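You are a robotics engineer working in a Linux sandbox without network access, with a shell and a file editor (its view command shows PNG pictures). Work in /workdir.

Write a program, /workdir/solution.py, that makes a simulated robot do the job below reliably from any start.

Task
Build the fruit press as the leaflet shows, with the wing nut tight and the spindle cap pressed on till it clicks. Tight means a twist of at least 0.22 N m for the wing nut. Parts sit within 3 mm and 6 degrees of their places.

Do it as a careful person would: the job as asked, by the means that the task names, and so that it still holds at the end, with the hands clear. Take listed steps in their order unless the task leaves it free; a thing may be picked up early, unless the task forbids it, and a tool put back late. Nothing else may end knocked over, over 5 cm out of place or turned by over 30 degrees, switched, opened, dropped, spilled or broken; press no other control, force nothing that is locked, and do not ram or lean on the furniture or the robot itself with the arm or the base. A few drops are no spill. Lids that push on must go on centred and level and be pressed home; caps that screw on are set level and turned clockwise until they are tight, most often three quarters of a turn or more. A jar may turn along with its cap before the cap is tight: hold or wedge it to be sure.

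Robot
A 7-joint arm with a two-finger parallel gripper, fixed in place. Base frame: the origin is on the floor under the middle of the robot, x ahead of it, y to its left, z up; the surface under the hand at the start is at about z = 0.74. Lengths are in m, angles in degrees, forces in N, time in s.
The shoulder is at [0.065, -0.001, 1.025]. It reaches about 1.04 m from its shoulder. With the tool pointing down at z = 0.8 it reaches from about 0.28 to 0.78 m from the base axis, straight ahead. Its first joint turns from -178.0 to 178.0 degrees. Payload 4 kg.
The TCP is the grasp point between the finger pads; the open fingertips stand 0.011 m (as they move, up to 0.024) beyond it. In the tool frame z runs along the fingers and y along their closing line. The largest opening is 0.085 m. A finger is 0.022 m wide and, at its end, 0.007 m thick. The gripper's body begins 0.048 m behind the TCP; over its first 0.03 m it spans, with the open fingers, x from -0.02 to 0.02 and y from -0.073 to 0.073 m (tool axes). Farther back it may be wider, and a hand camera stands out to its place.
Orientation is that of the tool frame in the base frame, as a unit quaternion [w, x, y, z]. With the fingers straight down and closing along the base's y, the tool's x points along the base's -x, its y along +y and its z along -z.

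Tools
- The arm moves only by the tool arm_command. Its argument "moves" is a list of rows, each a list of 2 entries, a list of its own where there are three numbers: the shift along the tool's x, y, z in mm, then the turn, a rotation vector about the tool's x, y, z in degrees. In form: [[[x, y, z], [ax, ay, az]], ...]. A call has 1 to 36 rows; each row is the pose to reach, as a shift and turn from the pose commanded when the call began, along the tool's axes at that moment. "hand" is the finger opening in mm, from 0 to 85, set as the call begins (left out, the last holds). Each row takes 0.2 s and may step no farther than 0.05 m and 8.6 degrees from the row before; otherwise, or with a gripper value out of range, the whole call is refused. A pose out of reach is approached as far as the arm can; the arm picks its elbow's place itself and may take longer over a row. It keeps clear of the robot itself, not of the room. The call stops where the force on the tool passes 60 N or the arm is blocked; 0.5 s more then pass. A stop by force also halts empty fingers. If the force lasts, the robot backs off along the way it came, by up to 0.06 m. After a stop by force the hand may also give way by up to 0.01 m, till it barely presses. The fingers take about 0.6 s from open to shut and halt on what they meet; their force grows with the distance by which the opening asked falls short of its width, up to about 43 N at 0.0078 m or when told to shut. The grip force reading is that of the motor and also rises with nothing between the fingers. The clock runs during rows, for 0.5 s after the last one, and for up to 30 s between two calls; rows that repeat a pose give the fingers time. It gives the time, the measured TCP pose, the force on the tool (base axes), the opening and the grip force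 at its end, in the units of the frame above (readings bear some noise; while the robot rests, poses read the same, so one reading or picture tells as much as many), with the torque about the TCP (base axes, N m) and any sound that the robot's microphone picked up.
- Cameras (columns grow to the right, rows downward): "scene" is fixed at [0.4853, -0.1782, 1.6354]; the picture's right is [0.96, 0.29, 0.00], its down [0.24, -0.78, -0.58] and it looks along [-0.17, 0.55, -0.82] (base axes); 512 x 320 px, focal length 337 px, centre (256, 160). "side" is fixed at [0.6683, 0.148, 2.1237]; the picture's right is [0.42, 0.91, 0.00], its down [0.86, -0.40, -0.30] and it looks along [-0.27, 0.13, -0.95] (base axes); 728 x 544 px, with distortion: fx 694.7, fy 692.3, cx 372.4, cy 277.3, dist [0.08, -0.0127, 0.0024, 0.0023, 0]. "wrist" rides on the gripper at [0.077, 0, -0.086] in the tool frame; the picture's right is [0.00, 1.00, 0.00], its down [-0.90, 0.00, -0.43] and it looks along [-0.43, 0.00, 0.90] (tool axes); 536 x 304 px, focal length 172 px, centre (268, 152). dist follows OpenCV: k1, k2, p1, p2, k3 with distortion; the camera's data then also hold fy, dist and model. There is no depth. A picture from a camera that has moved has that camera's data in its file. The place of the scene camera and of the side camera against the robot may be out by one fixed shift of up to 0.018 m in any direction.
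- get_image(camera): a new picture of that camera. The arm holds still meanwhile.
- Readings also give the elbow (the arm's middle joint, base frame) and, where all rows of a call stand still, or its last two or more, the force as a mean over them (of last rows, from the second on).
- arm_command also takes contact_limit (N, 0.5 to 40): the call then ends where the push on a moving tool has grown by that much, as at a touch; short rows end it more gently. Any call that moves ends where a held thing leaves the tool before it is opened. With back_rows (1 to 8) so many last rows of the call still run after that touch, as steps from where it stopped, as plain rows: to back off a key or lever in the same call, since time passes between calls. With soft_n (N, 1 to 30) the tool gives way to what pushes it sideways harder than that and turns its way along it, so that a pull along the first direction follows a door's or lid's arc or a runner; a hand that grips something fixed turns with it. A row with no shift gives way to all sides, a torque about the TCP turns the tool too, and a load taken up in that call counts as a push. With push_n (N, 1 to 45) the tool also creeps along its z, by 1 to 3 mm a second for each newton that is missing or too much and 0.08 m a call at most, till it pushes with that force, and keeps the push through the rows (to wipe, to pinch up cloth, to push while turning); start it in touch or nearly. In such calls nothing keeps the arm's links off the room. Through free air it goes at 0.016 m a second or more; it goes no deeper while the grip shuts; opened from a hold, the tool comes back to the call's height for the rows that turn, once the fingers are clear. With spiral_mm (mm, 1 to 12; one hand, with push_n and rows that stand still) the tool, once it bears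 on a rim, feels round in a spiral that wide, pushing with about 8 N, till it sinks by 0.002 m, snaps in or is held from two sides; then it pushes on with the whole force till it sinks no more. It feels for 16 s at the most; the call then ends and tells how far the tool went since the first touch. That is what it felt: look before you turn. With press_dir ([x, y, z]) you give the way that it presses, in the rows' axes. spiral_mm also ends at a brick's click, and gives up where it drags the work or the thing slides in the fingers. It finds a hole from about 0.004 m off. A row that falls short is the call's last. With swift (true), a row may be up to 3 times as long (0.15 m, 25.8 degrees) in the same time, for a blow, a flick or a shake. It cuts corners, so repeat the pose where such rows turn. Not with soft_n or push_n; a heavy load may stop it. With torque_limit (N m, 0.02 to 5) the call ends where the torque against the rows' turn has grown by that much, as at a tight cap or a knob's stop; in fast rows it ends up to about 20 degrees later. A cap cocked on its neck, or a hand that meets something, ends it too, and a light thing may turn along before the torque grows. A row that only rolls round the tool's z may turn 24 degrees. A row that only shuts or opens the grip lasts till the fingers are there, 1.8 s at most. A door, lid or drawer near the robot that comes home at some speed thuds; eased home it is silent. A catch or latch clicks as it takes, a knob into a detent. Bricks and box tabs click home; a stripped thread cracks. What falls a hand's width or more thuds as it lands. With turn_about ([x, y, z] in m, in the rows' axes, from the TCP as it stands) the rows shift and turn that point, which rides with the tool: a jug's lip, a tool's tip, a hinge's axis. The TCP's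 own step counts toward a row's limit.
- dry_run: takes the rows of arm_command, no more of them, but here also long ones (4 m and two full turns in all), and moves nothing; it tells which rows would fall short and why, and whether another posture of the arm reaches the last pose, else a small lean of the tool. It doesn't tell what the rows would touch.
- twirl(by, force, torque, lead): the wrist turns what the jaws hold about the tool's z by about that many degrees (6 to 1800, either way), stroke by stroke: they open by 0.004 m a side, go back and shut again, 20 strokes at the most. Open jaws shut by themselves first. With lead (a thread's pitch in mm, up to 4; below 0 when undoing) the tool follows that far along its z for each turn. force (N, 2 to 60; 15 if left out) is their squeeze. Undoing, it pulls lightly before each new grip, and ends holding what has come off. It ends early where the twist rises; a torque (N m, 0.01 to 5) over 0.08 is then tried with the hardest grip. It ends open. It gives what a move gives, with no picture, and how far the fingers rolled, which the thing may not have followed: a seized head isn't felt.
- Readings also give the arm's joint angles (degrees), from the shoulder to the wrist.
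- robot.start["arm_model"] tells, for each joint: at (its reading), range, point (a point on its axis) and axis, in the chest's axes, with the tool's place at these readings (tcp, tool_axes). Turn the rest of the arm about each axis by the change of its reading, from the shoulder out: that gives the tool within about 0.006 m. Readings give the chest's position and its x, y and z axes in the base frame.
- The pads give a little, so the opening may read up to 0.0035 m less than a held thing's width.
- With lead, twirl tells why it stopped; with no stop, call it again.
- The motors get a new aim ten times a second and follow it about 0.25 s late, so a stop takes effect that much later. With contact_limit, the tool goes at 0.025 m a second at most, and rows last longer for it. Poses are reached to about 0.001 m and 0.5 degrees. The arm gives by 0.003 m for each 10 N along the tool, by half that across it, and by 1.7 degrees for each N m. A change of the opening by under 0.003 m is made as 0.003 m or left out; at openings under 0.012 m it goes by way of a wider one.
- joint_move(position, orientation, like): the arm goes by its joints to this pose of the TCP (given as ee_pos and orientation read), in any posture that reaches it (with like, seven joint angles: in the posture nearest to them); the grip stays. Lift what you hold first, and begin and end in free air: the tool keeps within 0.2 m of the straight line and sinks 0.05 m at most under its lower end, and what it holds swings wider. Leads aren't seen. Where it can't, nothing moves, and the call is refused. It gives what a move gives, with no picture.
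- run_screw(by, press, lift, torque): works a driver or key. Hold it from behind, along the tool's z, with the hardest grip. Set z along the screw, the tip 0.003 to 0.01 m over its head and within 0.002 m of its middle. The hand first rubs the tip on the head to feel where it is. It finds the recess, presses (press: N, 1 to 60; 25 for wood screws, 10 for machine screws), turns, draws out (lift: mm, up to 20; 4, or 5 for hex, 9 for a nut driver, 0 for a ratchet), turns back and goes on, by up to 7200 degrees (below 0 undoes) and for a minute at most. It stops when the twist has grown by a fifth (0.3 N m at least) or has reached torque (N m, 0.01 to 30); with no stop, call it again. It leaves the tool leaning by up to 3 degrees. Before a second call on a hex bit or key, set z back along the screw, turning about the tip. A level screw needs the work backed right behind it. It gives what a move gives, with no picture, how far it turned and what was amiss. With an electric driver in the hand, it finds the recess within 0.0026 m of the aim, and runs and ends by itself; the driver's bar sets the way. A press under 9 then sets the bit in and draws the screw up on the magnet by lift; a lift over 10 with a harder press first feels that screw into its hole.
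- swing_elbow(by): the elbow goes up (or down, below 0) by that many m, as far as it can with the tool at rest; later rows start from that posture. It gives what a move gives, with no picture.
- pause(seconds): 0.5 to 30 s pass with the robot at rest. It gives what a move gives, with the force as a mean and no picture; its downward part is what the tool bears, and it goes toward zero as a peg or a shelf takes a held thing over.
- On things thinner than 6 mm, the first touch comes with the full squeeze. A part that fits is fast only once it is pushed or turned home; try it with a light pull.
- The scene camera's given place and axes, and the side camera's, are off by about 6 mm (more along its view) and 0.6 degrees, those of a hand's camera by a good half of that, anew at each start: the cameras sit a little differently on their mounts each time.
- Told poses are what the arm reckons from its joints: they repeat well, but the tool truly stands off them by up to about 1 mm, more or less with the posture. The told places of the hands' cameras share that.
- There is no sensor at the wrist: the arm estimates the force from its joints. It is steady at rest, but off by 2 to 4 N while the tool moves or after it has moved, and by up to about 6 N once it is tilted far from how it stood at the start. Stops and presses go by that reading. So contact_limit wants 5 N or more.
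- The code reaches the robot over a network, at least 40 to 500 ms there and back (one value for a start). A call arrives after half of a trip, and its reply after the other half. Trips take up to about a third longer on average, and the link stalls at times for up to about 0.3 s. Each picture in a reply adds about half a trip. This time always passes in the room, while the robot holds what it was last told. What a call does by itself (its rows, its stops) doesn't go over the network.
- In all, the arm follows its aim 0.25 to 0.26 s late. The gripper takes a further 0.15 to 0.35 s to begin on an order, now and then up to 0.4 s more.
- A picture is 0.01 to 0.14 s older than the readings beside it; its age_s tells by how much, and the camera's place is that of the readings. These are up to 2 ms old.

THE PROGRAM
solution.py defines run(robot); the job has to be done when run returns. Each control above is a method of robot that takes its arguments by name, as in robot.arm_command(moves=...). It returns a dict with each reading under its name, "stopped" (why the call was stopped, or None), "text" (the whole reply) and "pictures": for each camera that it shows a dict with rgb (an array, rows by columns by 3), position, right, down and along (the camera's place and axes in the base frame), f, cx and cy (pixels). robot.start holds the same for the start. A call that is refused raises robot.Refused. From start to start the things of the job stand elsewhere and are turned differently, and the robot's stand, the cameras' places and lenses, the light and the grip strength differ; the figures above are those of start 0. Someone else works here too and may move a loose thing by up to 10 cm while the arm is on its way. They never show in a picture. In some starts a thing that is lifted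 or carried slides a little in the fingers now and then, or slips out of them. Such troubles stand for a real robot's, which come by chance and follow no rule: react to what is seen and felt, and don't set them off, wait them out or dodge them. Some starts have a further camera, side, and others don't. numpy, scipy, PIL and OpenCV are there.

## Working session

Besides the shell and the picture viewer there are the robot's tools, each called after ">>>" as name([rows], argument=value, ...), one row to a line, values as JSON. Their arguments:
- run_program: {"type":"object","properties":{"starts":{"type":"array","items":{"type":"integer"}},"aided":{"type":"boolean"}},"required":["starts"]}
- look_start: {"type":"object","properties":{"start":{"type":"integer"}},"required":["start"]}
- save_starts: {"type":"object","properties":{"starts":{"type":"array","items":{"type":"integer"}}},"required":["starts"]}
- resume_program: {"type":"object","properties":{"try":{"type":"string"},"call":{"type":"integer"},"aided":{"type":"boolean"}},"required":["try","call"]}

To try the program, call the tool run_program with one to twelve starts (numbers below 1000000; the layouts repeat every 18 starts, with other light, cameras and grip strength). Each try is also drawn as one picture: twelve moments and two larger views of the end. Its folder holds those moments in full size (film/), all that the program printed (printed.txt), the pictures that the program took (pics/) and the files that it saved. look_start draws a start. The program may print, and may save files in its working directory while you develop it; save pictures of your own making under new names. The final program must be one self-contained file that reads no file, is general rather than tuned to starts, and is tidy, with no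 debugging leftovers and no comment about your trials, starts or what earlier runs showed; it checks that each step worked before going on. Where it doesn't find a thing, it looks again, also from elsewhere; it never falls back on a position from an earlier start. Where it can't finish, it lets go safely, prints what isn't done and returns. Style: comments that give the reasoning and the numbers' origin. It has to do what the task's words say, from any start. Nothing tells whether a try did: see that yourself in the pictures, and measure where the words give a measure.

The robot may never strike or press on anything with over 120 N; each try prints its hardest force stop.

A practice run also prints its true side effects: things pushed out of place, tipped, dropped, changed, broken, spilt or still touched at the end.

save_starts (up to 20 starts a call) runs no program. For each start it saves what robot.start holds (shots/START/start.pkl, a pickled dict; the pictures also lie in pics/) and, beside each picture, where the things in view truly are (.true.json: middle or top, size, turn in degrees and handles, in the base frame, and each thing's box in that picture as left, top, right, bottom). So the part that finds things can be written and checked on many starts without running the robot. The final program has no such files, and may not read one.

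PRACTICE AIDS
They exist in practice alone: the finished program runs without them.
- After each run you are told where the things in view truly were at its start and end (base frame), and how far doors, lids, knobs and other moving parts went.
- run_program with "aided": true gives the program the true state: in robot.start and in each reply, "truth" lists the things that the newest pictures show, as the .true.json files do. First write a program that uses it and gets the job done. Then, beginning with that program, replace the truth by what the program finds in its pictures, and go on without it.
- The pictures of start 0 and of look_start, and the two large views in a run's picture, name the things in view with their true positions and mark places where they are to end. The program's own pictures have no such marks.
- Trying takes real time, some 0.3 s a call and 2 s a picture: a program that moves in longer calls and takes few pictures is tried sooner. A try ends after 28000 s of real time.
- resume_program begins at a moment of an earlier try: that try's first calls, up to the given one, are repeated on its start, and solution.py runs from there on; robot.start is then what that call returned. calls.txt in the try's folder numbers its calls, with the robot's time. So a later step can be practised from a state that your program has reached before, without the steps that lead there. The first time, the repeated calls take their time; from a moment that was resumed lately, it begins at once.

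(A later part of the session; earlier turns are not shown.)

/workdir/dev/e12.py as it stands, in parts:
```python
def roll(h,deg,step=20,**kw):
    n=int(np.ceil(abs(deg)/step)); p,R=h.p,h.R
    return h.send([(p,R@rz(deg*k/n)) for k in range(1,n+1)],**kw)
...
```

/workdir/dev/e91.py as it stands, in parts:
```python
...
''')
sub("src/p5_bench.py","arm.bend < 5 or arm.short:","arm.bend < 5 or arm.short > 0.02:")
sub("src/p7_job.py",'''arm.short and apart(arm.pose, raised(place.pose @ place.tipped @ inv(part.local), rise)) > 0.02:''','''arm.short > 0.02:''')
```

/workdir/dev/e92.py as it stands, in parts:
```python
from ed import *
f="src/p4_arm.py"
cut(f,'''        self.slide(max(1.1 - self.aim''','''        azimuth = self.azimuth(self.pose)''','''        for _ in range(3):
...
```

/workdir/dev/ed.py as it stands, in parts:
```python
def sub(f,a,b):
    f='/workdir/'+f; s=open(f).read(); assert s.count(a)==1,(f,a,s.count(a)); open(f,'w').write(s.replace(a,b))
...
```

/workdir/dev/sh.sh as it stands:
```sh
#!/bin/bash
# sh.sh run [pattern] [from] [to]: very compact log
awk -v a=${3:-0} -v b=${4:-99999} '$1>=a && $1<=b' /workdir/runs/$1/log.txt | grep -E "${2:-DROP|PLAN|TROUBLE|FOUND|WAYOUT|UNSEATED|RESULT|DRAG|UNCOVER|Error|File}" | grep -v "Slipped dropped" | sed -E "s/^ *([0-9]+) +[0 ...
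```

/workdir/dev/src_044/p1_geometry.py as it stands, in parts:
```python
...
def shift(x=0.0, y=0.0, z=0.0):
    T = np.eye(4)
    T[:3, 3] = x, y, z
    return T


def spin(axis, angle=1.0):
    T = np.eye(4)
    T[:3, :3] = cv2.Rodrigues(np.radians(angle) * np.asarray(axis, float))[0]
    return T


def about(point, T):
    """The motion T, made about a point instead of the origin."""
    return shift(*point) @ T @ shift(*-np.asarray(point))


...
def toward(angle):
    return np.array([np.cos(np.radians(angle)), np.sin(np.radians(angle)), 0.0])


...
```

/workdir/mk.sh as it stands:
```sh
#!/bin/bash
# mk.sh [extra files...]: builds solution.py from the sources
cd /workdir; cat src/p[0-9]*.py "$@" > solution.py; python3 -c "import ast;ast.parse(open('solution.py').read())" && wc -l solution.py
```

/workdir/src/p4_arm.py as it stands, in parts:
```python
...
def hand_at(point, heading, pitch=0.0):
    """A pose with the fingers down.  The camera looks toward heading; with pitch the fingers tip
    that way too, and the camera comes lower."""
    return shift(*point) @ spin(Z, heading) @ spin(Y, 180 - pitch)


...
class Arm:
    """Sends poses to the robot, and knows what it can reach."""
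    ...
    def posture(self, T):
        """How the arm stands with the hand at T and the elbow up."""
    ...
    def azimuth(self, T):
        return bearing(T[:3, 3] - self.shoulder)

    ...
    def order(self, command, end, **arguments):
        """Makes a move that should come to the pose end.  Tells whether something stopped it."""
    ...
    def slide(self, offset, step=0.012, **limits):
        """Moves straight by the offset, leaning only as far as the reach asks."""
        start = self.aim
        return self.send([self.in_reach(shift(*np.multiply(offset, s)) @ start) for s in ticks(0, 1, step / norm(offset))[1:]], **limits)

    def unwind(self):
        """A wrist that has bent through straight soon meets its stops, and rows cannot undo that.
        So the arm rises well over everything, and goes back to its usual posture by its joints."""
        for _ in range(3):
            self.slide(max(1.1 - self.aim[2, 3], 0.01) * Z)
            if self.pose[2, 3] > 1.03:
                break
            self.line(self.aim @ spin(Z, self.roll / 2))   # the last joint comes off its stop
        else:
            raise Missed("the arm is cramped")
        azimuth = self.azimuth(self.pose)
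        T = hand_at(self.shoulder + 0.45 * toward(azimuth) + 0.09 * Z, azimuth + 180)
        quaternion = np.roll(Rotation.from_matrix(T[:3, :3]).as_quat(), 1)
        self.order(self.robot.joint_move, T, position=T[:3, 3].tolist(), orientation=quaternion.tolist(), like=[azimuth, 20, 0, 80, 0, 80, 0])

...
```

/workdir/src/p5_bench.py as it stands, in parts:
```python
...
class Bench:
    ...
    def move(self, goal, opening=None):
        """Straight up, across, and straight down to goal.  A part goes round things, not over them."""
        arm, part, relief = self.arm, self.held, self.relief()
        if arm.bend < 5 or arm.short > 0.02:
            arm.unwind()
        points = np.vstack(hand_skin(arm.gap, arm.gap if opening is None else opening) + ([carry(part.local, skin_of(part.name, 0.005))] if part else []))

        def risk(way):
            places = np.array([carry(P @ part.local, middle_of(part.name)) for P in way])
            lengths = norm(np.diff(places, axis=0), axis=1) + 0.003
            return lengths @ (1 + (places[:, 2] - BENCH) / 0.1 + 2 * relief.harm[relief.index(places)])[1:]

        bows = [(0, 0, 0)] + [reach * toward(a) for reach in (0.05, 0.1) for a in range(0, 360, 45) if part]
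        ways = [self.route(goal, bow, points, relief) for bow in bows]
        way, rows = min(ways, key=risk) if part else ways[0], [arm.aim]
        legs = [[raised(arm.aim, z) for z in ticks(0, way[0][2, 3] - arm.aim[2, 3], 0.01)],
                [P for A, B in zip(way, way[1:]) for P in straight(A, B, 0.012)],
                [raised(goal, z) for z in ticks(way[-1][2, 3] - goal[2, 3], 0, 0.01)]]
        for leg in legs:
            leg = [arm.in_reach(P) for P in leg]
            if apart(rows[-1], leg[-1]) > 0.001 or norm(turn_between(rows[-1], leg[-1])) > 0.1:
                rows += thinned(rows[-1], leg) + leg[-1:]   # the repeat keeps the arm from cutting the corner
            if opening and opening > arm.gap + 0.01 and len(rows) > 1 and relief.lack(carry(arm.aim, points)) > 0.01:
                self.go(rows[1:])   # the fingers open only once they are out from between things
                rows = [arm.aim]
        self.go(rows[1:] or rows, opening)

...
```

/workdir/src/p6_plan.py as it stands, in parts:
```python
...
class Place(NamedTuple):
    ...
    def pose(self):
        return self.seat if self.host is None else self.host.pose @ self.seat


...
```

>>> resume_program(try="047_start8012", call=160)

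```text
start 8012: the program ran to its end; ended at 362 s after 4 calls; force stops 0; side effects: fp stave5 is still touched; picture: runs/048_start8012/film.png
truly, at the start (base frame, m): press stand middle [0.435, 0.518, 0.847], turned -46.0 degrees; drain disc middle [0.259, 0.429, 0.752], turned 148.0 degrees; pressing plate middle [0.67, 0.153, 0.782], turned -28.0 degrees; basket hoop middle [0.08, 0.732, 0.748], turned 110.0 degrees; pressing block middle [0.598, 0.456, 0.75], turned -15.0 degrees; thrust collar middle [0.339, 0.637, 0.745], turned 16.0 degrees; oak stave middle [0.307, 0.718, 0.793], turned -45.0 degrees; oak stave middle [0.687, 0.358, 0.793], turned -46.0 degrees; oak stave middle [0.214, 0.624, 0.793], turned -45.0 degrees; oak stave middle [0.592, 0.266, 0.793], turned -46.0 degrees; oak stave middle [0.719, 0.388, 0.793], turned -46.0 degrees; oak stave middle [0.245, 0.656, 0.793], turned -45.0 degrees; oak stave middle [0.624, 0.296, 0.793], turned -46.0 degrees; oak stave middle [0.152, 0.562, 0.793], turned -45.0 degrees; oak stave middle [0.276, 0.687, 0.793], turned -45.0 degrees; oak stave middle [0.655, 0.327, 0.793], turned -46.0 degrees
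truly, at the end (base frame, m): press stand middle [0.435, 0.518, 0.847], turned -46.0 degrees; drain disc middle [0.445, 0.528, 0.794], turned 128.0 degrees; pressing plate middle [0.67, 0.153, 0.782], turned -28.0 degrees; basket hoop middle [0.08, 0.732, 0.748], turned 110.0 degrees; pressing block middle [0.598, 0.456, 0.75], turned -15.0 degrees; thrust collar middle [0.339, 0.637, 0.745], turned 16.0 degrees; oak stave middle [0.307, 0.718, 0.793], turned -45.0 degrees; oak stave middle [0.486, 0.567, 0.829], turned -46.0 degrees; oak stave middle [0.214, 0.624, 0.793], turned -45.0 degrees; oak stave middle [0.485, 0.486, 0.829], turned -136.0 degrees; oak stave middle [0.719, 0.388, 0.793], turned -46.0 degrees; oak stave middle [0.295, 0.658, 1.076], turned 101.0 degrees; oak stave middle [0.5, 0.511, 0.829], turned -106.0 degrees; oak stave middle [0.152, 0.562, 0.793], turned -45.0 degrees; oak stave middle [0.461, 0.582, 0.829], turned -16.0 degrees; oak stave middle [0.501, 0.541, 0.829], turned -77.0 degrees
[0.258 0.635 0.967] -10.3 -172.0 0.133 0.0218
[0.259 0.634 0.967] -13.6 -120.7 0.0 0.0218
[0.259 0.634 1.099] -35.1 -101.6 0.0 0.0218
[0.259 0.634 1.099] -35.1 -101.6 0.0 0.0218
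the robot refused a move (it found no way there; nothing moved)
```

```bash
cd /workdir; cat > dev/jm.py <<'E'

def run(robot):
    robot.start = dict(robot.start)
    robot.start.setdefault("arm_model", {"point": [[0.06, 0, 0], [0, 0, 0]]}); robot.start.setdefault("chest position", [0, 0, 1.025])
    arm = Arm(robot); arm.holding = arm.gap
    rd = arm.read
    def read(r): rd(r); print(np.round(arm.pose[:3, 3], 3), r["joint angles"], arm.gap, r["t"])
    arm.read = read
    try: arm.unwind()
    except Stuck as e: print(e)
    az = arm.azimuth(arm.pose)
    for pitch in (15, 30, 45, 60):
        for rad in (0.45, 0.55, 0.65, 0.75):
            T = hand_at(arm.shoulder + rad * toward(az) + 0.09 * Z, az + 180, -pitch)
            q = np.roll(Rotation.from_matrix(T[:3, :3]).as_quat(), 1)
            try:
                arm.order(robot.joint_move, T, position=T[:3, 3].tolist(), orientation=q.tolist(), like=[az, 20, 0, 80, 0, 80 - pitch, 0])
                print("ok", pitch, rad, arm.posture(T)); return
            except Stuck as e: print(pitch, rad, str(e)[25:60], round(arm.posture(T).bend))
E
./mk.sh dev/jm.py
```

```text
2147 solution.py
```

>>> resume_program(try="047_start8012", call=160)

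```text
start 8012: the program ran to its end; ended at 367 s after 20 calls; force stops 0; side effects: fp stave5 is still touched; picture: runs/049_start8012/film.png
truly, at the start (base frame, m): press stand middle [0.435, 0.518, 0.847], turned -46.0 degrees; drain disc middle [0.259, 0.429, 0.752], turned 148.0 degrees; pressing plate middle [0.67, 0.153, 0.782], turned -28.0 degrees; basket hoop middle [0.08, 0.732, 0.748], turned 110.0 degrees; pressing block middle [0.598, 0.456, 0.75], turned -15.0 degrees; thrust collar middle [0.339, 0.637, 0.745], turned 16.0 degrees; oak stave middle [0.307, 0.718, 0.793], turned -45.0 degrees; oak stave middle [0.687, 0.358, 0.793], turned -46.0 degrees; oak stave middle [0.214, 0.624, 0.793], turned -45.0 degrees; oak stave middle [0.592, 0.266, 0.793], turned -46.0 degrees; oak stave middle [0.719, 0.388, 0.793], turned -46.0 degrees; oak stave middle [0.245, 0.656, 0.793], turned -45.0 degrees; oak stave middle [0.624, 0.296, 0.793], turned -46.0 degrees; oak stave middle [0.152, 0.562, 0.793], turned -45.0 degrees; oak stave middle [0.276, 0.687, 0.793], turned -45.0 degrees; oak stave middle [0.655, 0.327, 0.793], turned -46.0 degrees
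truly, at the end (base frame, m): press stand middle [0.435, 0.518, 0.847], turned -46.0 degrees; drain disc middle [0.445, 0.528, 0.794], turned 128.0 degrees; pressing plate middle [0.67, 0.153, 0.782], turned -28.0 degrees; basket hoop middle [0.08, 0.732, 0.748], turned 110.0 degrees; pressing block middle [0.598, 0.456, 0.75], turned -15.0 degrees; thrust collar middle [0.339, 0.637, 0.745], turned 16.0 degrees; oak stave middle [0.307, 0.718, 0.793], turned -45.0 degrees; oak stave middle [0.486, 0.567, 0.829], turned -46.0 degrees; oak stave middle [0.214, 0.624, 0.793], turned -45.0 degrees; oak stave middle [0.485, 0.486, 0.829], turned -136.0 degrees; oak stave middle [0.719, 0.388, 0.793], turned -46.0 degrees; oak stave middle [0.295, 0.657, 1.076], turned 101.0 degrees; oak stave middle [0.5, 0.511, 0.829], turned -106.0 degrees; oak stave middle [0.152, 0.562, 0.793], turned -45.0 degrees; oak stave middle [0.461, 0.582, 0.829], turned -16.0 degrees; oak stave middle [0.501, 0.541, 0.829], turned -77.0 degrees
[0.258 0.634 0.967] [103.8, 34.1, 34.0, 98.9, -173.9, -10.2, -172.0] 0.0218 354.8
[0.258 0.634 0.967] [93.1, 31.7, 17.7, 98.5, -135.2, -13.8, -120.5] 0.0218 357.8
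[0.259 0.634 1.1  ] [81.2, 22.6, 0.1, 84.8, -146.6, -35.4, -101.1] 0.0218 361.0
the robot refused a move (it found no way there; nothing moved)
15 0.45 (it found no way there; nothing mov 70
15 0.55 (it found no way there; nothing mov 75
15 0.65 (it found no way there; nothing mov 86
15 0.75 (it found no way there; nothing mov 105
30 0.45 (it found no way there; nothing mov 49
30 0.55 (it found no way there; nothing mov 50
30 0.65 (it found no way there; nothing mov 56
30 0.75 (it found no way there; nothing mov 69
45 0.45 (it found no way there; nothing mov 25
45 0.55 (it found no way there; nothing mov 24
45 0.65 (it found no way there; nothing mov 28
45 0.75 (it found no way there; nothing mov 36
60 0.45 (it found no way there; nothing mov 2
60 0.55 (it found no way there; nothing mov 4
60 0.65 (it found no way there; nothing mov 1
60 0.75 (it found no way there; nothing mov 6
```

```bash
cd /workdir; cat > dev/jm.py <<'E'

_M={'at': [81.43, 19.46, -0.27, 82.88, 0.07, 77.58, 98.3], 'point': [[0.06, 0.0, -0.1284], [0.0653, -0.0008, 0.0], [0.0821, 0.0676, 0.1984], [0.0862, 0.1378, 0.3967], [0.1092, 0.3402, 0.3522], [0.124, 0.4426, 0.3296], [0.1238, 0.4429, 0.1621]], 'axis': [[0.0, 0.0, 1.0], [-0.9888, 0.149, 0.0], [-0.0496, -0.3295, -0.9429], [-0.9895, 0.1445, 0.0016], [-0.1409, -0.9667, 0.2137], [-0.9895, 0.1443, 0.0004], [0.0002, -0.0015, 1.0]], 'tcp': [0.1238, 0.4431, 0.0201], 'tool_axes': [[-1.0, -0.0001, 0.0002], [-0.0001, 1.0, 0.0015], [-0.0002, 0.0015, -1.0]]}
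def fk(q):
    T = shift(0, 0, 1.025)
    for p, a, d in zip(_M["point"], _M["axis"], np.subtract(q, _M["at"])): T = T @ about(np.array(p), spin(np.array(a), d))
    P = shift(*_M["tcp"]); P[:3, :3] = np.transpose(_M["tool_axes"])
    return T @ P
def run(robot):
    robot.start = dict(robot.start)
    robot.start.setdefault("arm_model", {"point": [[0.06, 0, 0], [0, 0, 0]]}); robot.start.setdefault("chest position", [0, 0, 1.025])
    arm = Arm(robot); arm.holding = arm.gap
    rd = arm.read
    def read(r): rd(r); arm.q = np.array(r["joint angles"]); print(np.round(arm.pose[:3, 3], 3), r["joint angles"], arm.gap, r["t"], np.round(fk(arm.q)[:3, 3], 3))
    arm.read = read
    try: arm.unwind()
    except Stuck as e: print(e)
    q0 = arm.q; q1 = np.array([q0[0], 20, 0, 80, 0, 80, 0])
    for s in (0.2, 0.4, 0.6, 0.8, 1.0):
        q = q0 + s * (q1 - q0); T = fk(q)
        try:
            arm.order(robot.joint_move, T, position=T[:3, 3].tolist(), orientation=np.roll(Rotation.from_matrix(T[:3, :3]).as_quat(), 1).tolist(), like=q.tolist())
        except Stuck as e: print(s, np.round(q), str(e)[25:90])
E
./mk.sh dev/jm.py
```

```text
2150 solution.py
```

>>> resume_program(try="047_start8012", call=160)

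```text
start 8012: the program ran to its end; ended at 366 s after 9 calls; force stops 0; side effects: fp stave5 is still touched; picture: runs/050_start8012/film.png
truly, at the start (base frame, m): press stand middle [0.435, 0.518, 0.847], turned -46.0 degrees; drain disc middle [0.259, 0.429, 0.752], turned 148.0 degrees; pressing plate middle [0.67, 0.153, 0.782], turned -28.0 degrees; basket hoop middle [0.08, 0.732, 0.748], turned 110.0 degrees; pressing block middle [0.598, 0.456, 0.75], turned -15.0 degrees; thrust collar middle [0.339, 0.637, 0.745], turned 16.0 degrees; oak stave middle [0.307, 0.718, 0.793], turned -45.0 degrees; oak stave middle [0.687, 0.358, 0.793], turned -46.0 degrees; oak stave middle [0.214, 0.624, 0.793], turned -45.0 degrees; oak stave middle [0.592, 0.266, 0.793], turned -46.0 degrees; oak stave middle [0.719, 0.388, 0.793], turned -46.0 degrees; oak stave middle [0.245, 0.656, 0.793], turned -45.0 degrees; oak stave middle [0.624, 0.296, 0.793], turned -46.0 degrees; oak stave middle [0.152, 0.562, 0.793], turned -45.0 degrees; oak stave middle [0.276, 0.687, 0.793], turned -45.0 degrees; oak stave middle [0.655, 0.327, 0.793], turned -46.0 degrees
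truly, at the end (base frame, m): press stand middle [0.435, 0.518, 0.847], turned -46.0 degrees; drain disc middle [0.445, 0.528, 0.794], turned 128.0 degrees; pressing plate middle [0.67, 0.153, 0.782], turned -28.0 degrees; basket hoop middle [0.08, 0.732, 0.748], turned 110.0 degrees; pressing block middle [0.598, 0.456, 0.75], turned -15.0 degrees; thrust collar middle [0.339, 0.637, 0.745], turned 16.0 degrees; oak stave middle [0.307, 0.718, 0.793], turned -45.0 degrees; oak stave middle [0.486, 0.567, 0.829], turned -46.0 degrees; oak stave middle [0.214, 0.624, 0.793], turned -45.0 degrees; oak stave middle [0.485, 0.486, 0.829], turned -136.0 degrees; oak stave middle [0.719, 0.388, 0.793], turned -46.0 degrees; oak stave middle [0.254, 0.769, 1.218], turned 154.0 degrees; oak stave middle [0.5, 0.511, 0.829], turned -106.0 degrees; oak stave middle [0.152, 0.562, 0.793], turned -45.0 degrees; oak stave middle [0.461, 0.582, 0.829], turned -16.0 degrees; oak stave middle [0.501, 0.541, 0.829], turned -77.0 degrees
[0.258 0.634 0.967] [103.8, 34.1, 34.0, 98.9, -173.9, -10.2, -172.0] 0.0218 354.8 [0.258 0.635 0.967]
[0.258 0.634 0.967] [93.1, 31.7, 17.7, 98.5, -135.2, -13.8, -120.5] 0.0218 357.8 [0.258 0.634 0.967]
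[0.259 0.634 1.1  ] [81.2, 22.6, 0.1, 84.8, -146.6, -35.4, -101.1] 0.0218 361.0 [0.258 0.635 1.101]
the robot refused a move (it found no way there; nothing moved)
[0.231 0.726 1.218] [82.9, 22.1, 2.3, 83.7, -119.0, -11.9, -80.3] 0.0218 364.2 [0.231 0.726 1.218]
0.4 [ 81.  22.   0.  83. -88.  11. -61.] (it found no way there; nothing moved)
0.6 [ 81.  21.   0.  82. -59.  34. -40.] (it found no way there; nothing moved)
0.8 [ 81.  21.   0.  81. -29.  57. -20.] (it found no way there; nothing moved)
1.0 [81. 20.  0. 80.  0. 80.  0.] (it found no way there; nothing moved)
```

```bash
cd /workdir; cat runs/045_start8012/printed.txt | cut -c1-300; echo; cat runs/046_start8012/printed.txt | cut -c1-300; ls runs/045_start8012; tail -4 runs/045_start8012/calls.txt
```

```text
[101.5, 47.5, 27.7, 91.2, -137.0, -13.4, 97.0] [0.2597, 0.6716, 0.8771]
[0.0601 0.     1.0249]
[0.26  0.672 1.03 ] [  1.  38. -71.]
roll (np.float64(0.5759689661778662), np.float64(83.05112756217572), np.float64(-2.3801032248834053e-14))
t: 583.2
ee_pos: [0.1883, 0.4312, 1.075]
orientation: [-0.001, 0.803, 0.596, 0.001]
ft_force: [-1.6, 1.3, -1.2]
ft_torque: [-0.19, -0.05, -0.09]
finger_gap: 0.0339
grasp_force: 0.1
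joint angles: [73.0, 19.0, -0.2, 78.0, -0.1, 82.8, 0.0]
elbow: [0.1049, 0.129, 1.4229]
chest position: [0.0001, -0.0, 1.0249]
chest axes: [[1.0, 0.0, 0.0], [0.0, 1.0, 0.0], [0.0, 0.0, 1.0]]

[47.2, 73.9, -102.0, 24.3, -84.7, -101.2, 175.9] [0.4518, 0.6077, 0.9521]
[0.0601 0.     1.0249]
[0.45  0.607 0.96 ] [ 1. 85. 11.]
roll (np.float64(0.5759689661778662), np.float64(83.05112756217572), np.float64(-1.2753962898920148e-14))
refused it found no way there; nothing moved
calls.txt
film
film.png
printed.txt
solution.py
249 567.6 s arm_command
250 569.0 s arm_command
251 572.4 s arm_command
252 583.2 s joint_move
```

```bash
cd /workdir; cat > dev/jm.py <<'E'

def run(robot):
    robot.start = dict(robot.start)
    robot.start.setdefault("arm_model", {"point": [[0.06, 0, 0], [0, 0, 0]]}); robot.start.setdefault("chest position", [0, 0, 1.025])
    arm = Arm(robot); arm.holding = arm.gap
    print(robot.start["joint angles"], robot.start["elbow"], arm.posture(arm.pose))
    rd = arm.read
    def read(r): rd(r); print(np.round(arm.pose[:3, 3], 3), r["joint angles"], r["elbow"], arm.gap, r["t"], round(arm.short, 3), [l for l in r["text"].split("\n") if "elbow" in l or "reach" in l][1:])
    arm.read = read
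    arm.order(robot.swing_elbow, arm.aim, by=0.2)
    print(arm.posture(arm.pose))
    arm.slide(0.05 * Z)
    arm.slide(0.05 * Z)
E
./mk.sh dev/jm.py
```

```text
2141 solution.py
```

>>> resume_program(try="047_start8012", call=160)

```text
start 8012: the program ran to its end; ended at 357 s after 3 calls; force stops 0; side effects: fp stave5 is still touched; picture: runs/051_start8012/film.png
truly, at the start (base frame, m): press stand middle [0.435, 0.518, 0.847], turned -46.0 degrees; drain disc middle [0.259, 0.429, 0.752], turned 148.0 degrees; pressing plate middle [0.67, 0.153, 0.782], turned -28.0 degrees; basket hoop middle [0.08, 0.732, 0.748], turned 110.0 degrees; pressing block middle [0.598, 0.456, 0.75], turned -15.0 degrees; thrust collar middle [0.339, 0.637, 0.745], turned 16.0 degrees; oak stave middle [0.307, 0.718, 0.793], turned -45.0 degrees; oak stave middle [0.687, 0.358, 0.793], turned -46.0 degrees; oak stave middle [0.214, 0.624, 0.793], turned -45.0 degrees; oak stave middle [0.592, 0.266, 0.793], turned -46.0 degrees; oak stave middle [0.719, 0.388, 0.793], turned -46.0 degrees; oak stave middle [0.245, 0.656, 0.793], turned -45.0 degrees; oak stave middle [0.624, 0.296, 0.793], turned -46.0 degrees; oak stave middle [0.152, 0.562, 0.793], turned -45.0 degrees; oak stave middle [0.276, 0.687, 0.793], turned -45.0 degrees; oak stave middle [0.655, 0.327, 0.793], turned -46.0 degrees
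truly, at the end (base frame, m): press stand middle [0.435, 0.518, 0.847], turned -46.0 degrees; drain disc middle [0.445, 0.528, 0.794], turned 128.0 degrees; pressing plate middle [0.67, 0.153, 0.782], turned -28.0 degrees; basket hoop middle [0.08, 0.732, 0.748], turned 110.0 degrees; pressing block middle [0.598, 0.456, 0.75], turned -15.0 degrees; thrust collar middle [0.339, 0.637, 0.745], turned 16.0 degrees; oak stave middle [0.307, 0.718, 0.793], turned -45.0 degrees; oak stave middle [0.486, 0.567, 0.829], turned -46.0 degrees; oak stave middle [0.214, 0.624, 0.793], turned -45.0 degrees; oak stave middle [0.485, 0.486, 0.829], turned -136.0 degrees; oak stave middle [0.719, 0.388, 0.793], turned -46.0 degrees; oak stave middle [0.282, 0.644, 0.927], turned -4.0 degrees; oak stave middle [0.5, 0.511, 0.829], turned -106.0 degrees; oak stave middle [0.152, 0.562, 0.793], turned -45.0 degrees; oak stave middle [0.461, 0.582, 0.829], turned -16.0 degrees; oak stave middle [0.501, 0.541, 0.829], turned -77.0 degrees
[103.1, 43.7, 33.5, 103.5, -176.4, 2.6, -174.3] [-0.0, 0.2871, 1.3271] Posture(stretch=np.float64(0.4667684971630003), bend=np.float64(19.823279033057887), roll=np.float64(-83.08095403950615), least_bend=np.float64(-2.7109106949602335))
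[0.258 0.634 0.878] [103.1, 43.7, 33.5, 103.5, -176.4, 2.6, -174.3] [-0.0, 0.2871, 1.3271] 0.0218 353.5 0.0 ['out of reach, approached as far as the arm can: row 1']
Posture(stretch=np.float64(0.46706542299073395), bend=np.float64(19.973066992589224), roll=np.float64(-82.81154767135536), least_bend=np.float64(-2.594422690259087))
[0.258 0.635 0.928] [103.5, 38.1, 33.9, 101.3, -175.0, -4.4, -172.9] [0.0048, 0.257, 1.354] 0.0218 355.3 0.0 []
[0.258 0.634 0.969] [103.8, 33.9, 34.0, 98.7, -173.8, -10.6, -172.0] [0.009, 0.232, 1.372] 0.0218 357.1 0.0 ["out of reach, approached as far as the arm can: row 5 (row 5: the arm would meet the robot's body; short by 0.009 m and 0.0 degrees)"]
```

```bash
cd /workdir/dev; cat > e93.py <<'E'
from ed import *
sub("src/p5_bench.py","        if arm.bend < 5 or arm.short > 0.02:\n","        if not part and (arm.bend < 5 or arm.short > 0.02):\n")
sub("src/p4_arm.py","""So the arm rises well over everything, and goes back to its usual posture by its joints.""","""So the empty hand rises well over everything, and the arm goes back to its usual posture by its joints.""")
E
python3 e93.py; cd ..; ./mk.sh dev/hook.py dev/drop3.py
```

```text
2289 solution.py
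```

>>> run_program(starts=[8012,8019,8023,8021])

```text
start 8012: the program ran to its end; ended at 1297 s after 532 calls; force stops 0; side effects: none; picture: runs/052_start8012/film.png
truly, at the start (base frame, m): press stand middle [0.435, 0.518, 0.847], turned -46.0 degrees; drain disc middle [0.259, 0.429, 0.752], turned 148.0 degrees; pressing plate middle [0.67, 0.153, 0.782], turned -28.0 degrees; basket hoop middle [0.08, 0.732, 0.748], turned 110.0 degrees; pressing block middle [0.598, 0.456, 0.75], turned -15.0 degrees; thrust collar middle [0.339, 0.637, 0.745], turned 16.0 degrees; oak stave middle [0.307, 0.718, 0.793], turned -45.0 degrees; oak stave middle [0.687, 0.358, 0.793], turned -46.0 degrees; oak stave middle [0.214, 0.624, 0.793], turned -45.0 degrees; oak stave middle [0.592, 0.266, 0.793], turned -46.0 degrees; oak stave middle [0.719, 0.388, 0.793], turned -46.0 degrees; oak stave middle [0.245, 0.656, 0.793], turned -45.0 degrees; oak stave middle [0.624, 0.296, 0.793], turned -46.0 degrees; oak stave middle [0.152, 0.562, 0.793], turned -45.0 degrees; oak stave middle [0.276, 0.687, 0.793], turned -45.0 degrees; oak stave middle [0.655, 0.327, 0.793], turned -46.0 degrees
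truly, at the end (base frame, m): press stand middle [0.435, 0.518, 0.847], turned -46.0 degrees; drain disc middle [0.444, 0.527, 0.794], turned 135.0 degrees; pressing plate middle [0.67, 0.153, 0.782], turned -28.0 degrees; basket hoop middle [0.08, 0.732, 0.748], turned 110.0 degrees; pressing block middle [0.597, 0.457, 0.75], turned -15.0 degrees; thrust collar middle [0.339, 0.637, 0.745], turned 16.0 degrees; oak stave middle [0.402, 0.487, 0.829], turned -46.0 degrees; oak stave middle [0.486, 0.568, 0.829], turned -47.0 degrees; oak stave middle [0.404, 0.569, 0.829], turned -136.0 degrees; oak stave middle [0.485, 0.485, 0.829], turned -137.0 degrees; oak stave middle [0.429, 0.471, 0.829], turned -16.0 degrees; oak stave middle [0.43, 0.583, 0.829], turned -166.0 degrees; oak stave middle [0.501, 0.511, 0.829], turned -106.0 degrees; oak stave middle [0.388, 0.514, 0.829], turned -76.0 degrees; oak stave middle [0.461, 0.583, 0.829], turned -17.0 degrees; oak stave middle [0.501, 0.541, 0.829], turned -76.0 degrees
Stopped, as enough.  Not fitted: hoop, plate, block, collar, nut, cap
stave+34 stave+107 stave+45 stave+116 stave+24 
t 1296

start 8019: the program ran to its end; ended at 952 s after 394 calls; force stops 0; side effects: none; picture: runs/052_start8019/film.png
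truly, at the start (base frame, m): press stand middle [0.45, 0.441, 0.847], turned -38.0 degrees; drain disc middle [0.144, 0.413, 0.752], turned -47.0 degrees; pressing plate middle [0.617, 0.074, 0.782], turned 69.0 degrees; basket hoop middle [0.038, 0.655, 0.748], turned 37.0 degrees; pressing block middle [0.483, 0.265, 0.75], turned 44.0 degrees; thrust collar middle [0.327, 0.605, 0.745], turned -33.0 degrees; oak stave middle [0.292, 0.708, 0.793], turned -38.0 degrees; oak stave middle [0.592, 0.259, 0.793], turned -48.0 degrees; oak stave middle [0.211, 0.603, 0.793], turned -38.0 degrees; oak stave middle [0.494, 0.171, 0.793], turned -48.0 degrees; oak stave middle [0.625, 0.289, 0.793], turned -48.0 degrees; oak stave middle [0.238, 0.638, 0.793], turned -38.0 degrees; oak stave middle [0.527, 0.2, 0.793], turned -48.0 degrees; oak stave middle [0.157, 0.533, 0.793], turned -38.0 degrees; oak stave middle [0.265, 0.673, 0.793], turned -38.0 degrees; oak stave middle [0.559, 0.23, 0.793], turned -48.0 degrees
truly, at the end (base frame, m): press stand middle [0.376, 0.43, 0.847], turned -28.0 degrees; drain disc middle [0.383, 0.442, 0.794], turned -34.0 degrees; pressing plate middle [0.617, 0.074, 0.782], turned 69.0 degrees; basket hoop middle [0.038, 0.655, 0.748], turned 37.0 degrees; pressing block middle [0.483, 0.265, 0.75], turned 44.0 degrees; thrust collar middle [0.327, 0.605, 0.745], turned -33.0 degrees; oak stave middle [0.333, 0.411, 0.829], turned -58.0 degrees; oak stave middle [0.441, 0.444, 0.829], turned -88.0 degrees; oak stave middle [0.352, 0.491, 0.829], turned 31.0 degrees; oak stave middle [0.385, 0.383, 0.829], turned 1.0 degrees; oak stave middle [0.432, 0.472, 0.829], turned -58.0 degrees; oak stave middle [0.381, 0.5, 0.829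], turned 1.0 degrees; oak stave middle [0.414, 0.392, 0.829], turned -148.0 degrees; oak stave middle [0.325, 0.44, 0.829], turned 92.0 degrees; oak stave middle [0.41, 0.493, 0.829], turned -28.0 degrees; oak stave middle [0.434, 0.414, 0.829], turned -118.0 degrees
Stopped, as enough.  Not fitted: hoop, plate, block, collar, nut, cap
stave+34 stave+89 stave+37 stave+34 
t 952

start 8023: the program ran to its end; ended at 589 s after 284 calls; force stops 0; side effects: none; picture: runs/052_start8023/film.png
truly, at the start (base frame, m): press stand middle [0.453, 0.459, 0.847], turned -55.0 degrees; drain disc middle [0.261, 0.359, 0.752], turned -42.0 degrees; pressing plate middle [0.711, 0.109, 0.782], turned 129.0 degrees; basket hoop middle [0.13, 0.679, 0.748], turned -62.0 degrees; pressing block middle [0.556, 0.269, 0.75], turned -116.0 degrees; thrust collar middle [0.449, 0.249, 0.745], turned -121.0 degrees; oak stave middle [0.338, 0.584, 0.793], turned -49.0 degrees; oak stave middle [0.706, 0.281, 0.793], turned -43.0 degrees; oak stave middle [0.238, 0.497, 0.793], turned -49.0 degrees; oak stave middle [0.616, 0.184, 0.793], turned -43.0 degrees; oak stave middle [0.735, 0.313, 0.793], turned -43.0 degrees; oak stave middle [0.271, 0.526, 0.793], turned -49.0 degrees; oak stave middle [0.646, 0.216, 0.793], turned -43.0 degrees; oak stave middle [0.172, 0.439, 0.793], turned -49.0 degrees; oak stave middle [0.305, 0.555, 0.793], turned -49.0 degrees; oak stave middle [0.676, 0.249, 0.793], turned -43.0 degrees
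truly, at the end (base frame, m): press stand middle [0.453, 0.459, 0.847], turned -55.0 degrees; drain disc middle [0.463, 0.467, 0.794], turned -36.0 degrees; pressing plate middle [0.711, 0.109, 0.782], turned 129.0 degrees; basket hoop middle [0.13, 0.679, 0.748], turned -62.0 degrees; pressing block middle [0.556, 0.269, 0.75], turned -116.0 degrees; thrust collar middle [0.449, 0.249, 0.745], turned -121.0 degrees; oak stave middle [0.487, 0.519, 0.829], turned -25.0 degrees; oak stave middle [0.439, 0.414, 0.829], turned -25.0 degrees; oak stave middle [0.41, 0.491, 0.829], turned -114.0 degrees; oak stave middle [0.496, 0.419, 0.829], turned -146.0 degrees; oak stave middle [0.521, 0.472, 0.829], turned -85.0 degrees; oak stave middle [0.43, 0.514, 0.829], turned 35.0 degrees; oak stave middle [0.516, 0.442, 0.829], turned -114.0 degrees; oak stave middle [0.415, 0.433, 0.829], turned -55.0 degrees; oak stave middle [0.458, 0.524, 0.829], turned 5.0 degrees; oak stave middle [0.511, 0.5, 0.829], turned -55.0 degrees
Stopped, as enough.  Not fitted: hoop, plate, block, collar, nut, cap
stave+24 stave+35 OPEN stave
t 589

start 8021: the program ran to its end; ended at 534 s after 245 calls; force stops 0; side effects: none; picture: runs/052_start8021/film.png
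truly, at the start (base frame, m): press stand middle [0.358, 0.601, 0.847], turned 55.0 degrees; drain disc middle [0.202, 0.447, 0.752], turned -38.0 degrees; pressing plate middle [0.73, 0.249, 0.782], turned -144.0 degrees; basket hoop middle [-0.041, 0.731, 0.748], turned -126.0 degrees; pressing block middle [0.431, 0.367, 0.75], turned -50.0 degrees; thrust collar middle [0.08, 0.477, 0.745], turned -149.0 degrees; oak stave middle [0.258, 0.784, 0.793], turned -38.0 degrees; oak stave middle [0.575, 0.372, 0.793], turned -42.0 degrees; oak stave middle [0.176, 0.68, 0.793], turned -38.0 degrees; oak stave middle [0.486, 0.274, 0.793], turned -42.0 degrees; oak stave middle [0.605, 0.405, 0.793], turned -42.0 degrees; oak stave middle [0.203, 0.715, 0.793], turned -38.0 degrees; oak stave middle [0.516, 0.307, 0.793], turned -42.0 degrees; oak stave middle [0.122, 0.611, 0.793], turned -38.0 degrees; oak stave middle [0.23, 0.749, 0.793], turned -38.0 degrees; oak stave middle [0.545, 0.34, 0.793], turned -42.0 degrees
truly, at the end (base frame, m): press stand middle [0.358, 0.601, 0.847], turned 55.0 degrees; drain disc middle [0.348, 0.608, 0.794], turned -58.0 degrees; pressing plate middle [0.73, 0.249, 0.782], turned -144.0 degrees; basket hoop middle [-0.041, 0.731, 0.748], turned -126.0 degrees; pressing block middle [0.431, 0.367, 0.75], turned -50.0 degrees; thrust collar middle [0.08, 0.477, 0.745], turned -149.0 degrees; oak stave middle [0.314, 0.56, 0.829], turned -35.0 degrees; oak stave middle [0.38, 0.656, 0.829], turned -35.0 degrees; oak stave middle [0.322, 0.66, 0.829], turned 25.0 degrees; oak stave middle [0.372, 0.556, 0.829], turned 25.0 degrees; oak stave middle [0.4, 0.633, 0.829], turned -64.0 degrees; oak stave middle [0.351, 0.666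, 0.829], turned -4.0 degrees; oak stave middle [0.395, 0.575, 0.829], turned -124.0 degrees; oak stave middle [0.295, 0.583, 0.829], turned -65.0 degrees; oak stave middle [0.299, 0.641, 0.829], turned -125.0 degrees; oak stave middle [0.405, 0.603, 0.829], turned -95.0 degrees
Stopped, as enough.  Not fitted: hoop, plate, block, collar, nut, cap
stave+24 stave+36 
t 534
```

```bash
cd /workdir; P="DROP|TROUBLE|FOUND|WAYOUT|UNSEATED|RESULT|DRAG|UNCOVER|Error|File|UNW|PLAN.*(rack|bench|none)"; for s in 8012 8019 8023; do echo == $s; W=130 dev/sh.sh 052_start$s "$P"; done
```

```text
== 8012
20 TROUBLE Missed the disc is not where it should be
37 disc FOUND [.3203 .3533 .752 ] 0 (- -)
57 DROP stave [.533 .381 .831] row 5 17 off .171
74 stave FOUND [.5208 .298 .745 ] 90 (- -)
74 PLAN stave cost 18.7/2.4 pitch -90 w 22 slant 0 [.521 .298 .745] -> bench [.411 .315 .745] tilt 90 5.2s
89 RESULT ok stave 34
126 DROP stave [.626 .467 .831] row 2 16 off .190
143 stave FOUND [.6122 .3891 .745 ] 90 (- -)
143 PLAN stave cost 18.9/2.3 pitch 90 w 22 slant 0 [.612 .389 .745] -> bench [.391 .408 .745] tilt 90 5.1s
153 PLAN stave cost 18.6/2.3 pitch 90 w 22 slant 0 [.401 .361 .745] -> bench [.391 .408 .745] tilt 90 5.9s
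165 PLAN stave cost 19.1/2.3 pitch 90 w 22 slant 0 [.401 .361 .745] -> bench [.391 .408 .745] tilt 90 6.1s
177 PLAN stave cost 19.6/2.3 pitch 90 w 22 slant 0 [.401 .361 .745] -> bench [.391 .408 .745] tilt 90 6.2s
190 PLAN stave cost 20.1/2.3 pitch 90 w 22 slant 0 [.401 .361 .745] -> bench [.391 .408 .745] tilt 90 5.7s
203 PLAN stave cost 20.6/2.3 pitch 90 w 22 slant 0 [.401 .361 .745] -> bench [.391 .408 .745] tilt 90 5.7s
215 PLAN stave cost 20.9/17.6 pitch 24 w 22 slant 66 [.401 .361 .745] -> rack [.624 .297 .746] tilt 0 5.6s
215 DRAGPLAN stave 40 .0s
231 RESULT ok stave 107
255 DROP stave [.329 .625 .932] row 3 16 off .151
272 stave FOUND [.3087 .5987 .745 ] 90 (- -)
272 PLAN stave cost 19.1/2.3 pitch -90 w 22 slant 0 [.309 .599 .745] -> bench [.236 .439 .745] tilt 90 7.1s
282 PLAN stave cost 12.2/4.0 pitch -45 w 22 slant 45 [.283 .436 .745] -> rack [.276 .687 .746] tilt 0 6.0s
298 RESULT ok stave 45
311 DROP stave [.306 .595 .913] row 5 19 off .154
400 stave FOUND [.2328 .571 .7594] 72 (- -)
400 PLAN stave cost 17.5/1.1 pitch 90 w 22 slant 18 [.233 .571 .759] -> bench [.331 .434 .745] tilt 90 9.2s
410 PLAN stave cost 11.6/4.0 pitch -45 w 22 slant 45 [.283 .436 .745] -> rack [.245 .655 .746] tilt 0 6.0s
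425 RESULT ok stave 116
483 DROP stave [.636 .382 .832] row 1 17 off .240
500 stave FOUND [.7191 .3878 .7935] 0 ('rack' -)
505 RESULT ok stave 24
530 TROUBLE Stuck enough
== 8019
59 DROP stave [.467 .411 .942] row 5 14 off .090
76 stave FOUND [.5639 .3767 .745 ] 90 (- -)
76 PLAN stave cost 19.2/2.3 pitch -90 w 22 slant 0 [.564 .377 .745] -> bench [.17 .425 .745] tilt 90 5.1s
86 DRAGPLAN stave 40 .0s
91 RESULT ok stave 34
115 DROP stave [.413 .524 .944] row 6 15 off .088
132 stave FOUND [.3463 .6277 .7492] 89 (- -)
132 PLAN stave none
132 DRAGPLAN stave 24.4 (0 ([.2838 .6504 .767 ]) ([ .0846 -.0308 . ])) 1.1s
132 TROUBLE Missed the hand cannot get at the stave
149 stave FOUND [.3466 .6276 .745 ] 90 (- -)
149 PLAN stave cost 19.6/2.3 pitch -90 w 22 slant 0 [.347 .628 .745] -> bench [.17 .425 .745] tilt 90 5.4s
161 PLAN stave cost 16.3/14.3 pitch 30 w 22 slant 60 [.218 .428 .745] -> rack [.558 .23 .746] tilt 0 5.7s
161 DRAGPLAN stave 40 .0s
167 TROUBLE Slipped a part has slipped
184 stave FOUND [.2055 .4184 .745 ] 90 (- -)
184 PLAN stave cost 17.8/4.0 pitch -45 w 22 slant 45 [.205 .418 .745] -> rack [.263 .672 .746] tilt 0 5.1s
195 UNWIND 1.3 .0
197 UNWOUND [72.4 18.9 -1.8 70.8 .5 90.3 -.1] .034
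202 RESULT ok stave 89
254 DROP stave [.306 .45 .943] row 6 15 off .076
271 stave FOUND [.2713 .5218 .751 ] 90 (- -)
271 PLAN stave cost 4.8/2.0 pitch -60 w 10 slant 30 [.271 .522 .751] -> rack [.558 .23 .746] tilt 0 6.8s
289 RESULT ok stave 37
313 DROP stave [.354 .391 .942] row 8 15 off .058
330 stave FOUND [.4031 .3925 .8019] 89 (- -)
330 PLAN stave cost 24.0/7.1 pitch 70 w 22 slant 19 [.403 .393 .802] -> bench [.265 .43 .745] tilt 90 6.1s
340 DRAGPLAN stave 40 .0s
345 RESULT ok stave 34
346 TROUBLE Missed the arm does not get the stave over its place
392 TROUBLE Stuck enough
== 8023
20 TROUBLE Missed the disc is not where it should be
37 disc FOUND [.3285 .3115 .752 ] 0 (- -)
57 DROP stave [.541 .335 .836] row 6 16 off .153
74 stave FOUND [.573 .3492 .7557] 76 (- -)
79 RESULT ok stave 24
104 DROP stave [.522 .471 .905] row 20 26 off .059
121 stave FOUND [.4581 .4909 .803 ] 82 (- -)
121 PLAN stave cost 4.2/2.7 pitch 40 w 10 slant 42 [.458 .491 .803] -> rack [.616 .184 .746] tilt 0 8.5s
137 RESULT ok stave 35
186 DROP stave [.43 .514 .865] row 14 19 off .058
203 stave FOUND [.4295 .5136 .8296] 0 ('stand' -)
226 TROUBLE Missed the arm ran into something
282 TROUBLE Stuck enough
```

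```bash
cd /workdir; awk '($1>=338 && $1<=356)' runs/052_start8019/log.txt | cut -c1-250; echo; awk '($1>=217 && $1<=232)' runs/052_start8023/log.txt | cut -c1-250
```

```text
338 836.5    send 3 None {'contact_limit': 9} [0.1975, 0.4266, 0.7673] err [0.2, 0.0, 2.2] 0.4 F [1.6, -0.4, 6.6] Tz -0.34 gap 0.0221 d0.422 j6 31/24 j7 -120/-92 j3 23 
338 836.5  lowered stave short -0.3
339 838.4    send 1 0.034100000000000005  [0.1975, 0.4265, 0.7673] err [0.2, -0.1, 2.2] 0.4 F [2.2, 0.6, 1.4] Tz -0.31 gap 0.034 d0.422 j6 30/24 j7 -120/-92 j3 23 
340 839.6    send 2 None  [0.1968, 0.4269, 0.7852] err [-0.5, 0.4, 0.1] 0.4 F [2.2, -0.9, -1.2] Tz -0.23 gap 0.034 d0.427 j6 33/27 j7 -114/-90 j3 22 
340 839.6 PLAN stave cost 19.6/14.9 pitch 24 w 22 slant 66 [0.218 0.428 0.745] -> stand [0.354 0.39  0.782] tilt 0 5.4s
340 839.6 DRAGPLAN stave 40  0.0s
341 850.1    send 11 0.036  [0.1629, 0.4257, 0.7897] err [0.4, 0.9, 0.3] 0.3 F [2.9, -1.3, 0.9] Tz -0.01 gap 0.0367 d0.462 j6 72/77 j7 -166/-168 j3 -7 
342 850.1  follow stave True share (0.78, 0.66) ([-0.0, 1.2, -0.7], [1.0, 0.0, -0.0]) [0.2187 0.4274 0.745 ] 
343 852.8    send 7 None {'contact_limit': 9} [0.1632, 0.4254, 0.7622] err [-0.0, -0.0, -0.6] 0.2 F [3.2, -1.3, 2.5] Tz 0.04 gap 0.0367 d0.473 j6 71/78 j7 -168/-171 j3 -9 
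344 854.2    send 1 0  [0.1633, 0.4253, 0.762] err [0.1, -0.1, -0.8] 0.2 F [3.1, -1.3, 2.5] Tz 0.04 gap 0.0221 d0.473 j6 71/78 j7 -168/-171 j3 -9 
345 855.4    send 2 None  [0.1628, 0.4249, 0.7864] err [-0.4, -0.5, -0.4] 0.1 F [3.0, -0.7, -1.0] Tz -0.05 gap 0.0221 d0.466 j6 72/79 j7 -166/-169 j3 -9 
345 855.4 RESULT ok stave 34
346 857.6    send 30 None  [0.1657, 0.4137, 0.816] err [-180.6, 38.5, -93.1] 129.8 F [2.9, -0.5, -0.1] Tz -0.12 gap 0.0221 d0.437 j6 69/72 j7 -174/-175 j3 -5 ['out of reach, approached as far as the arm can: row 4 (row 4']
346 857.6 TROUBLE Missed the arm does not get the stave over its place
347 864.7    send 21 None  [0.1676, 0.546, 0.8749] err [0.7, -0.5, -0.0] 0.2 F [2.9, -0.6, 1.3] Tz -0.21 gap 0.0221 d0.683 j6 98/100 j7 -21/-37 j3 -42 
348 864.7  held stave 0.87 ([-0.1, 1.0, -0.5], [0.4, 0.0, -0.0]) [0.1567 0.5331 0.819 ] 0.5 
348 864.7  follow rack True share 0.69 ([-0.2, -0.1, 0.0], [0.0, 0.0, -0.1]) [0.2236 0.62   0.751 ] 
349 867.3    send 6 None {'contact_limit': 9} [0.1672, 0.546, 0.8496] err [-0.2, 0.5, 3.2] 0.0 F [1.3, -0.6, 6.7] Tz -0.29 gap 0.0221 d0.678 j6 95/97 j7 -21/-38 j3 -43 
349 867.3  lowered stave short 0.2
350 869.3    send 1 0.034100000000000005  [0.1672, 0.546, 0.8497] err [-0.2, 0.5, 3.3] 0.0 F [1.4, -0.4, 1.6] Tz -0.29 gap 0.034 d0.678 j6 95/97 j7 -21/-38 j3 -43 
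351 870.7    send 3 None  [0.1672, 0.5458, 0.8826] err [-0.3, 0.3, 0.2] 0.0 F [2.1, 0.6, -0.6] Tz -0.34 gap 0.034 d0.684 j6 99/101 j7 -22/-38 j3 -43 
351 870.7 PLAN stave cost 1.9/0.3 pitch -5 w 22 slant 5 [0.156 0.533 0.794] -> stand [0.354 0.39  0.782] tilt 0 0.2s
352 873.3    send 7 0.036  [0.1494, 0.5247, 0.8858] err [-0.2, 0.5, 1.0] 0.4 F [2.5, 0.1, -1.0] Tz -0.02 gap 0.0367 d0.537 j6 53/60 j7 -31/-56 j3 -43 
353 873.3  follow rack True share 0.72 ([-0.4, -0.2, 0.0], [0.0, 0.0, -0.2]) [0.2235 0.6196 0.751 ] 
353 873.3  follow stave True share 0.76 ([0.1, -0.0, 0.0], [-0.0, 0.0, -0.0]) [0.156  0.5328 0.7935] 
354 876.2    send 8 None {'contact_limit': 9} [0.1493, 0.5237, 0.8502] err [0.1, -0.4, -0.7] 0.1 F [1.2, 0.4, 1.4] Tz 0.02 gap 0.0367 d0.524 j6 47/55 j7 -32/-59 j3 -40 
355 877.7    send 1 0  [0.1491, 0.5238, 0.8503] err [-0.1, -0.3, -0.6] 0.2 F [0.9, 0.3, 1.2] Tz 0.02 gap 0.0221 d0.524 j6 47/55 j7 -32/-59 j3 -40 
356 878.9    send 2 None  [0.1495, 0.5232, 0.8739] err [0.3, -0.9, -1.0] 0.1 F [2.1, -0.5, -1.4] Tz -0.2 gap 0.0221 d0.531 j6 50/58 j7 -32/-57 j3 -41 

217 486.9    send 8 None {'contact_limit': 9} [0.1977, 0.462, 0.8505] err [0.1, 0.1, -0.5] 0.2 F [-0.4, 1.4, -0.3] Tz -0.08 gap 0.036 d0.501 j6 49/49 j7 148/140 j3 -11 
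218 488.4    send 1 0  [0.198, 0.4622, 0.8509] err [0.4, 0.3, -0.1] 0.0 F [-1.1, 1.2, -0.9] Tz -0.03 gap 0.0221 d0.501 j6 49/50 j7 148/140 j3 -11 
219 489.4    send 2 None  [0.1977, 0.4621, 0.8755] err [0.1, 0.2, 0.5] 0.0 F [-0.4, 1.3, -1.4] Tz -0.04 gap 0.0221 d0.508 j6 53/53 j7 148/140 j3 -12 
220 493.2    send 14 None  [0.3969, 0.4612, 0.9109] err [0.7, 0.3, -0.1] 0.2 F [-0.7, 0.9, -0.2] Tz -0.04 gap 0.0221 d0.604 j6 68/68 j7 131/130 j3 -3 
221 493.2  held stave 0.74 ([-0.3, 0.1, 0.5], [0.1, 0.1, -0.0]) [0.4054 0.462  0.854 ] 0.1 
221 493.2  follow stand True share 0.7 ([0.6, -0.1, -0.0], [-0.0, 0.0, -0.1]) [0.4626 0.4663 0.8476] 
222 495.4    send 6 None {'contact_limit': 9} [0.3964, 0.4605, 0.8869] err [0.1, 0.2, 3.3] 0.2 F [-1.5, 0.5, 5.1] Tz -0.08 gap 0.0221 d0.596 j6 64/64 j7 131/130 j3 -3 
222 495.4  lowered stave short 0.4
223 497.2    send 1 0.024100000000000003  [0.3965, 0.4605, 0.8869] err [0.2, 0.2, 3.3] 0.0 F [-1.0, 1.0, 0.5] Tz -0.06 gap 0.0241 d0.596 j6 64/64 j7 131/130 j3 -3 
224 498.4    send 3 None  [0.3965, 0.4594, 0.9183] err [0.2, -0.8, 0.7] 0.0 F [0.5, 1.5, -0.9] Tz -0.16 gap 0.0241 d0.605 j6 69/69 j7 132/130 j3 -4 
225 498.4  follow stand True share 0.69 ([-0.2, -0.1, 0.0], [0.0, -0.0, 0.1]) [0.4624 0.4665 0.8476] 
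225 498.4  follow stave True share 0.79 ([-0.0, -0.1, 0.0], [-0.0, 0.0, -0.0]) [0.4047 0.4613 0.8296] 
225 498.4 SEATED stave ([-0.0, -0.1, 0.0], [-0.0, 0.0, -0.0])
225 498.4 PLAN stave cost 1.9/0.3 pitch -5 w 22 slant 5 [0.171 0.439 0.794] -> stand [0.415 0.433 0.782] tilt 0 0.2s
226 504.5    send 24 0.036  [0.1708, 0.433, 0.9168] err [7.9, 1.1, 32.0] 4.9 F [-0.4, 0.1, -0.1] Tz 0.09 gap 0.036 d0.472 j6 51/51 j7 -34/-21 j3 24 ['stops so far: 1', "stopped in row 22: the arm was blocked (arm near the robot's"]
226 504.5 TROUBLE Missed the arm ran into something
227 505.7    send 1 0.041999999999999996  [0.171, 0.4331, 0.9167] err [0.2, 0.1, -0.1] 0.0 F [-0.8, 0.3, -0.2] Tz 0.05 gap 0.0422 d0.472 j6 51/51 j7 -34/-21 j3 24 ['stops so far: 1']
227 505.7 PLAN stave cost 1.8/0.3 pitch -5 w 22 slant 5 [0.171 0.439 0.794] -> stand [0.415 0.433 0.782] tilt 0 0.2s
228 507.4    send 4 0.036  [0.163, 0.4317, 0.8841] err [0.1, -0.2, -0.7] 0.2 F [-0.4, 0.6, -1.0] Tz -0.05 gap 0.036 d0.455 j6 45/45 j7 -41/-25 j3 24 ['stops so far: 1']
229 507.4  follow rack True share 0.78 ([0.3, -0.0, 0.0], [0.0, 0.0, 0.1]) [0.2544 0.5113 0.751 ] 
229 507.4  follow stave True share 0.79 ([0.0, -0.1, 0.0], [-0.0, 0.0, 0.0]) [0.1717 0.4392 0.7935] 
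230 509.9    send 8 None {'contact_limit': 9} [0.1635, 0.4321, 0.8508] err [0.2, 0.2, -0.1] 0.2 F [-1.4, 1.5, -0.6] Tz 0.01 gap 0.036 d0.444 j6 39/40 j7 -41/-24 j3 22 ['stops so far: 1']
231 511.3    send 1 0  [0.1637, 0.432, 0.8508] err [0.4, 0.1, -0.1] 0.2 F [-1.3, 1.5, -0.5] Tz 0.01 gap 0.0221 d0.444 j6 39/40 j7 -41/-24 j3 22 ['stops so far: 1']
232 512.3    send 2 None  [0.1639, 0.4319, 0.8754] err [0.6, -0.0, 0.5] 0.1 F [-1.6, 0.4, -0.8] Tz 0.0 gap 0.0221 d0.451 j6 43/44 j7 -40/-25 j3 23 ['stops so far: 1']
```

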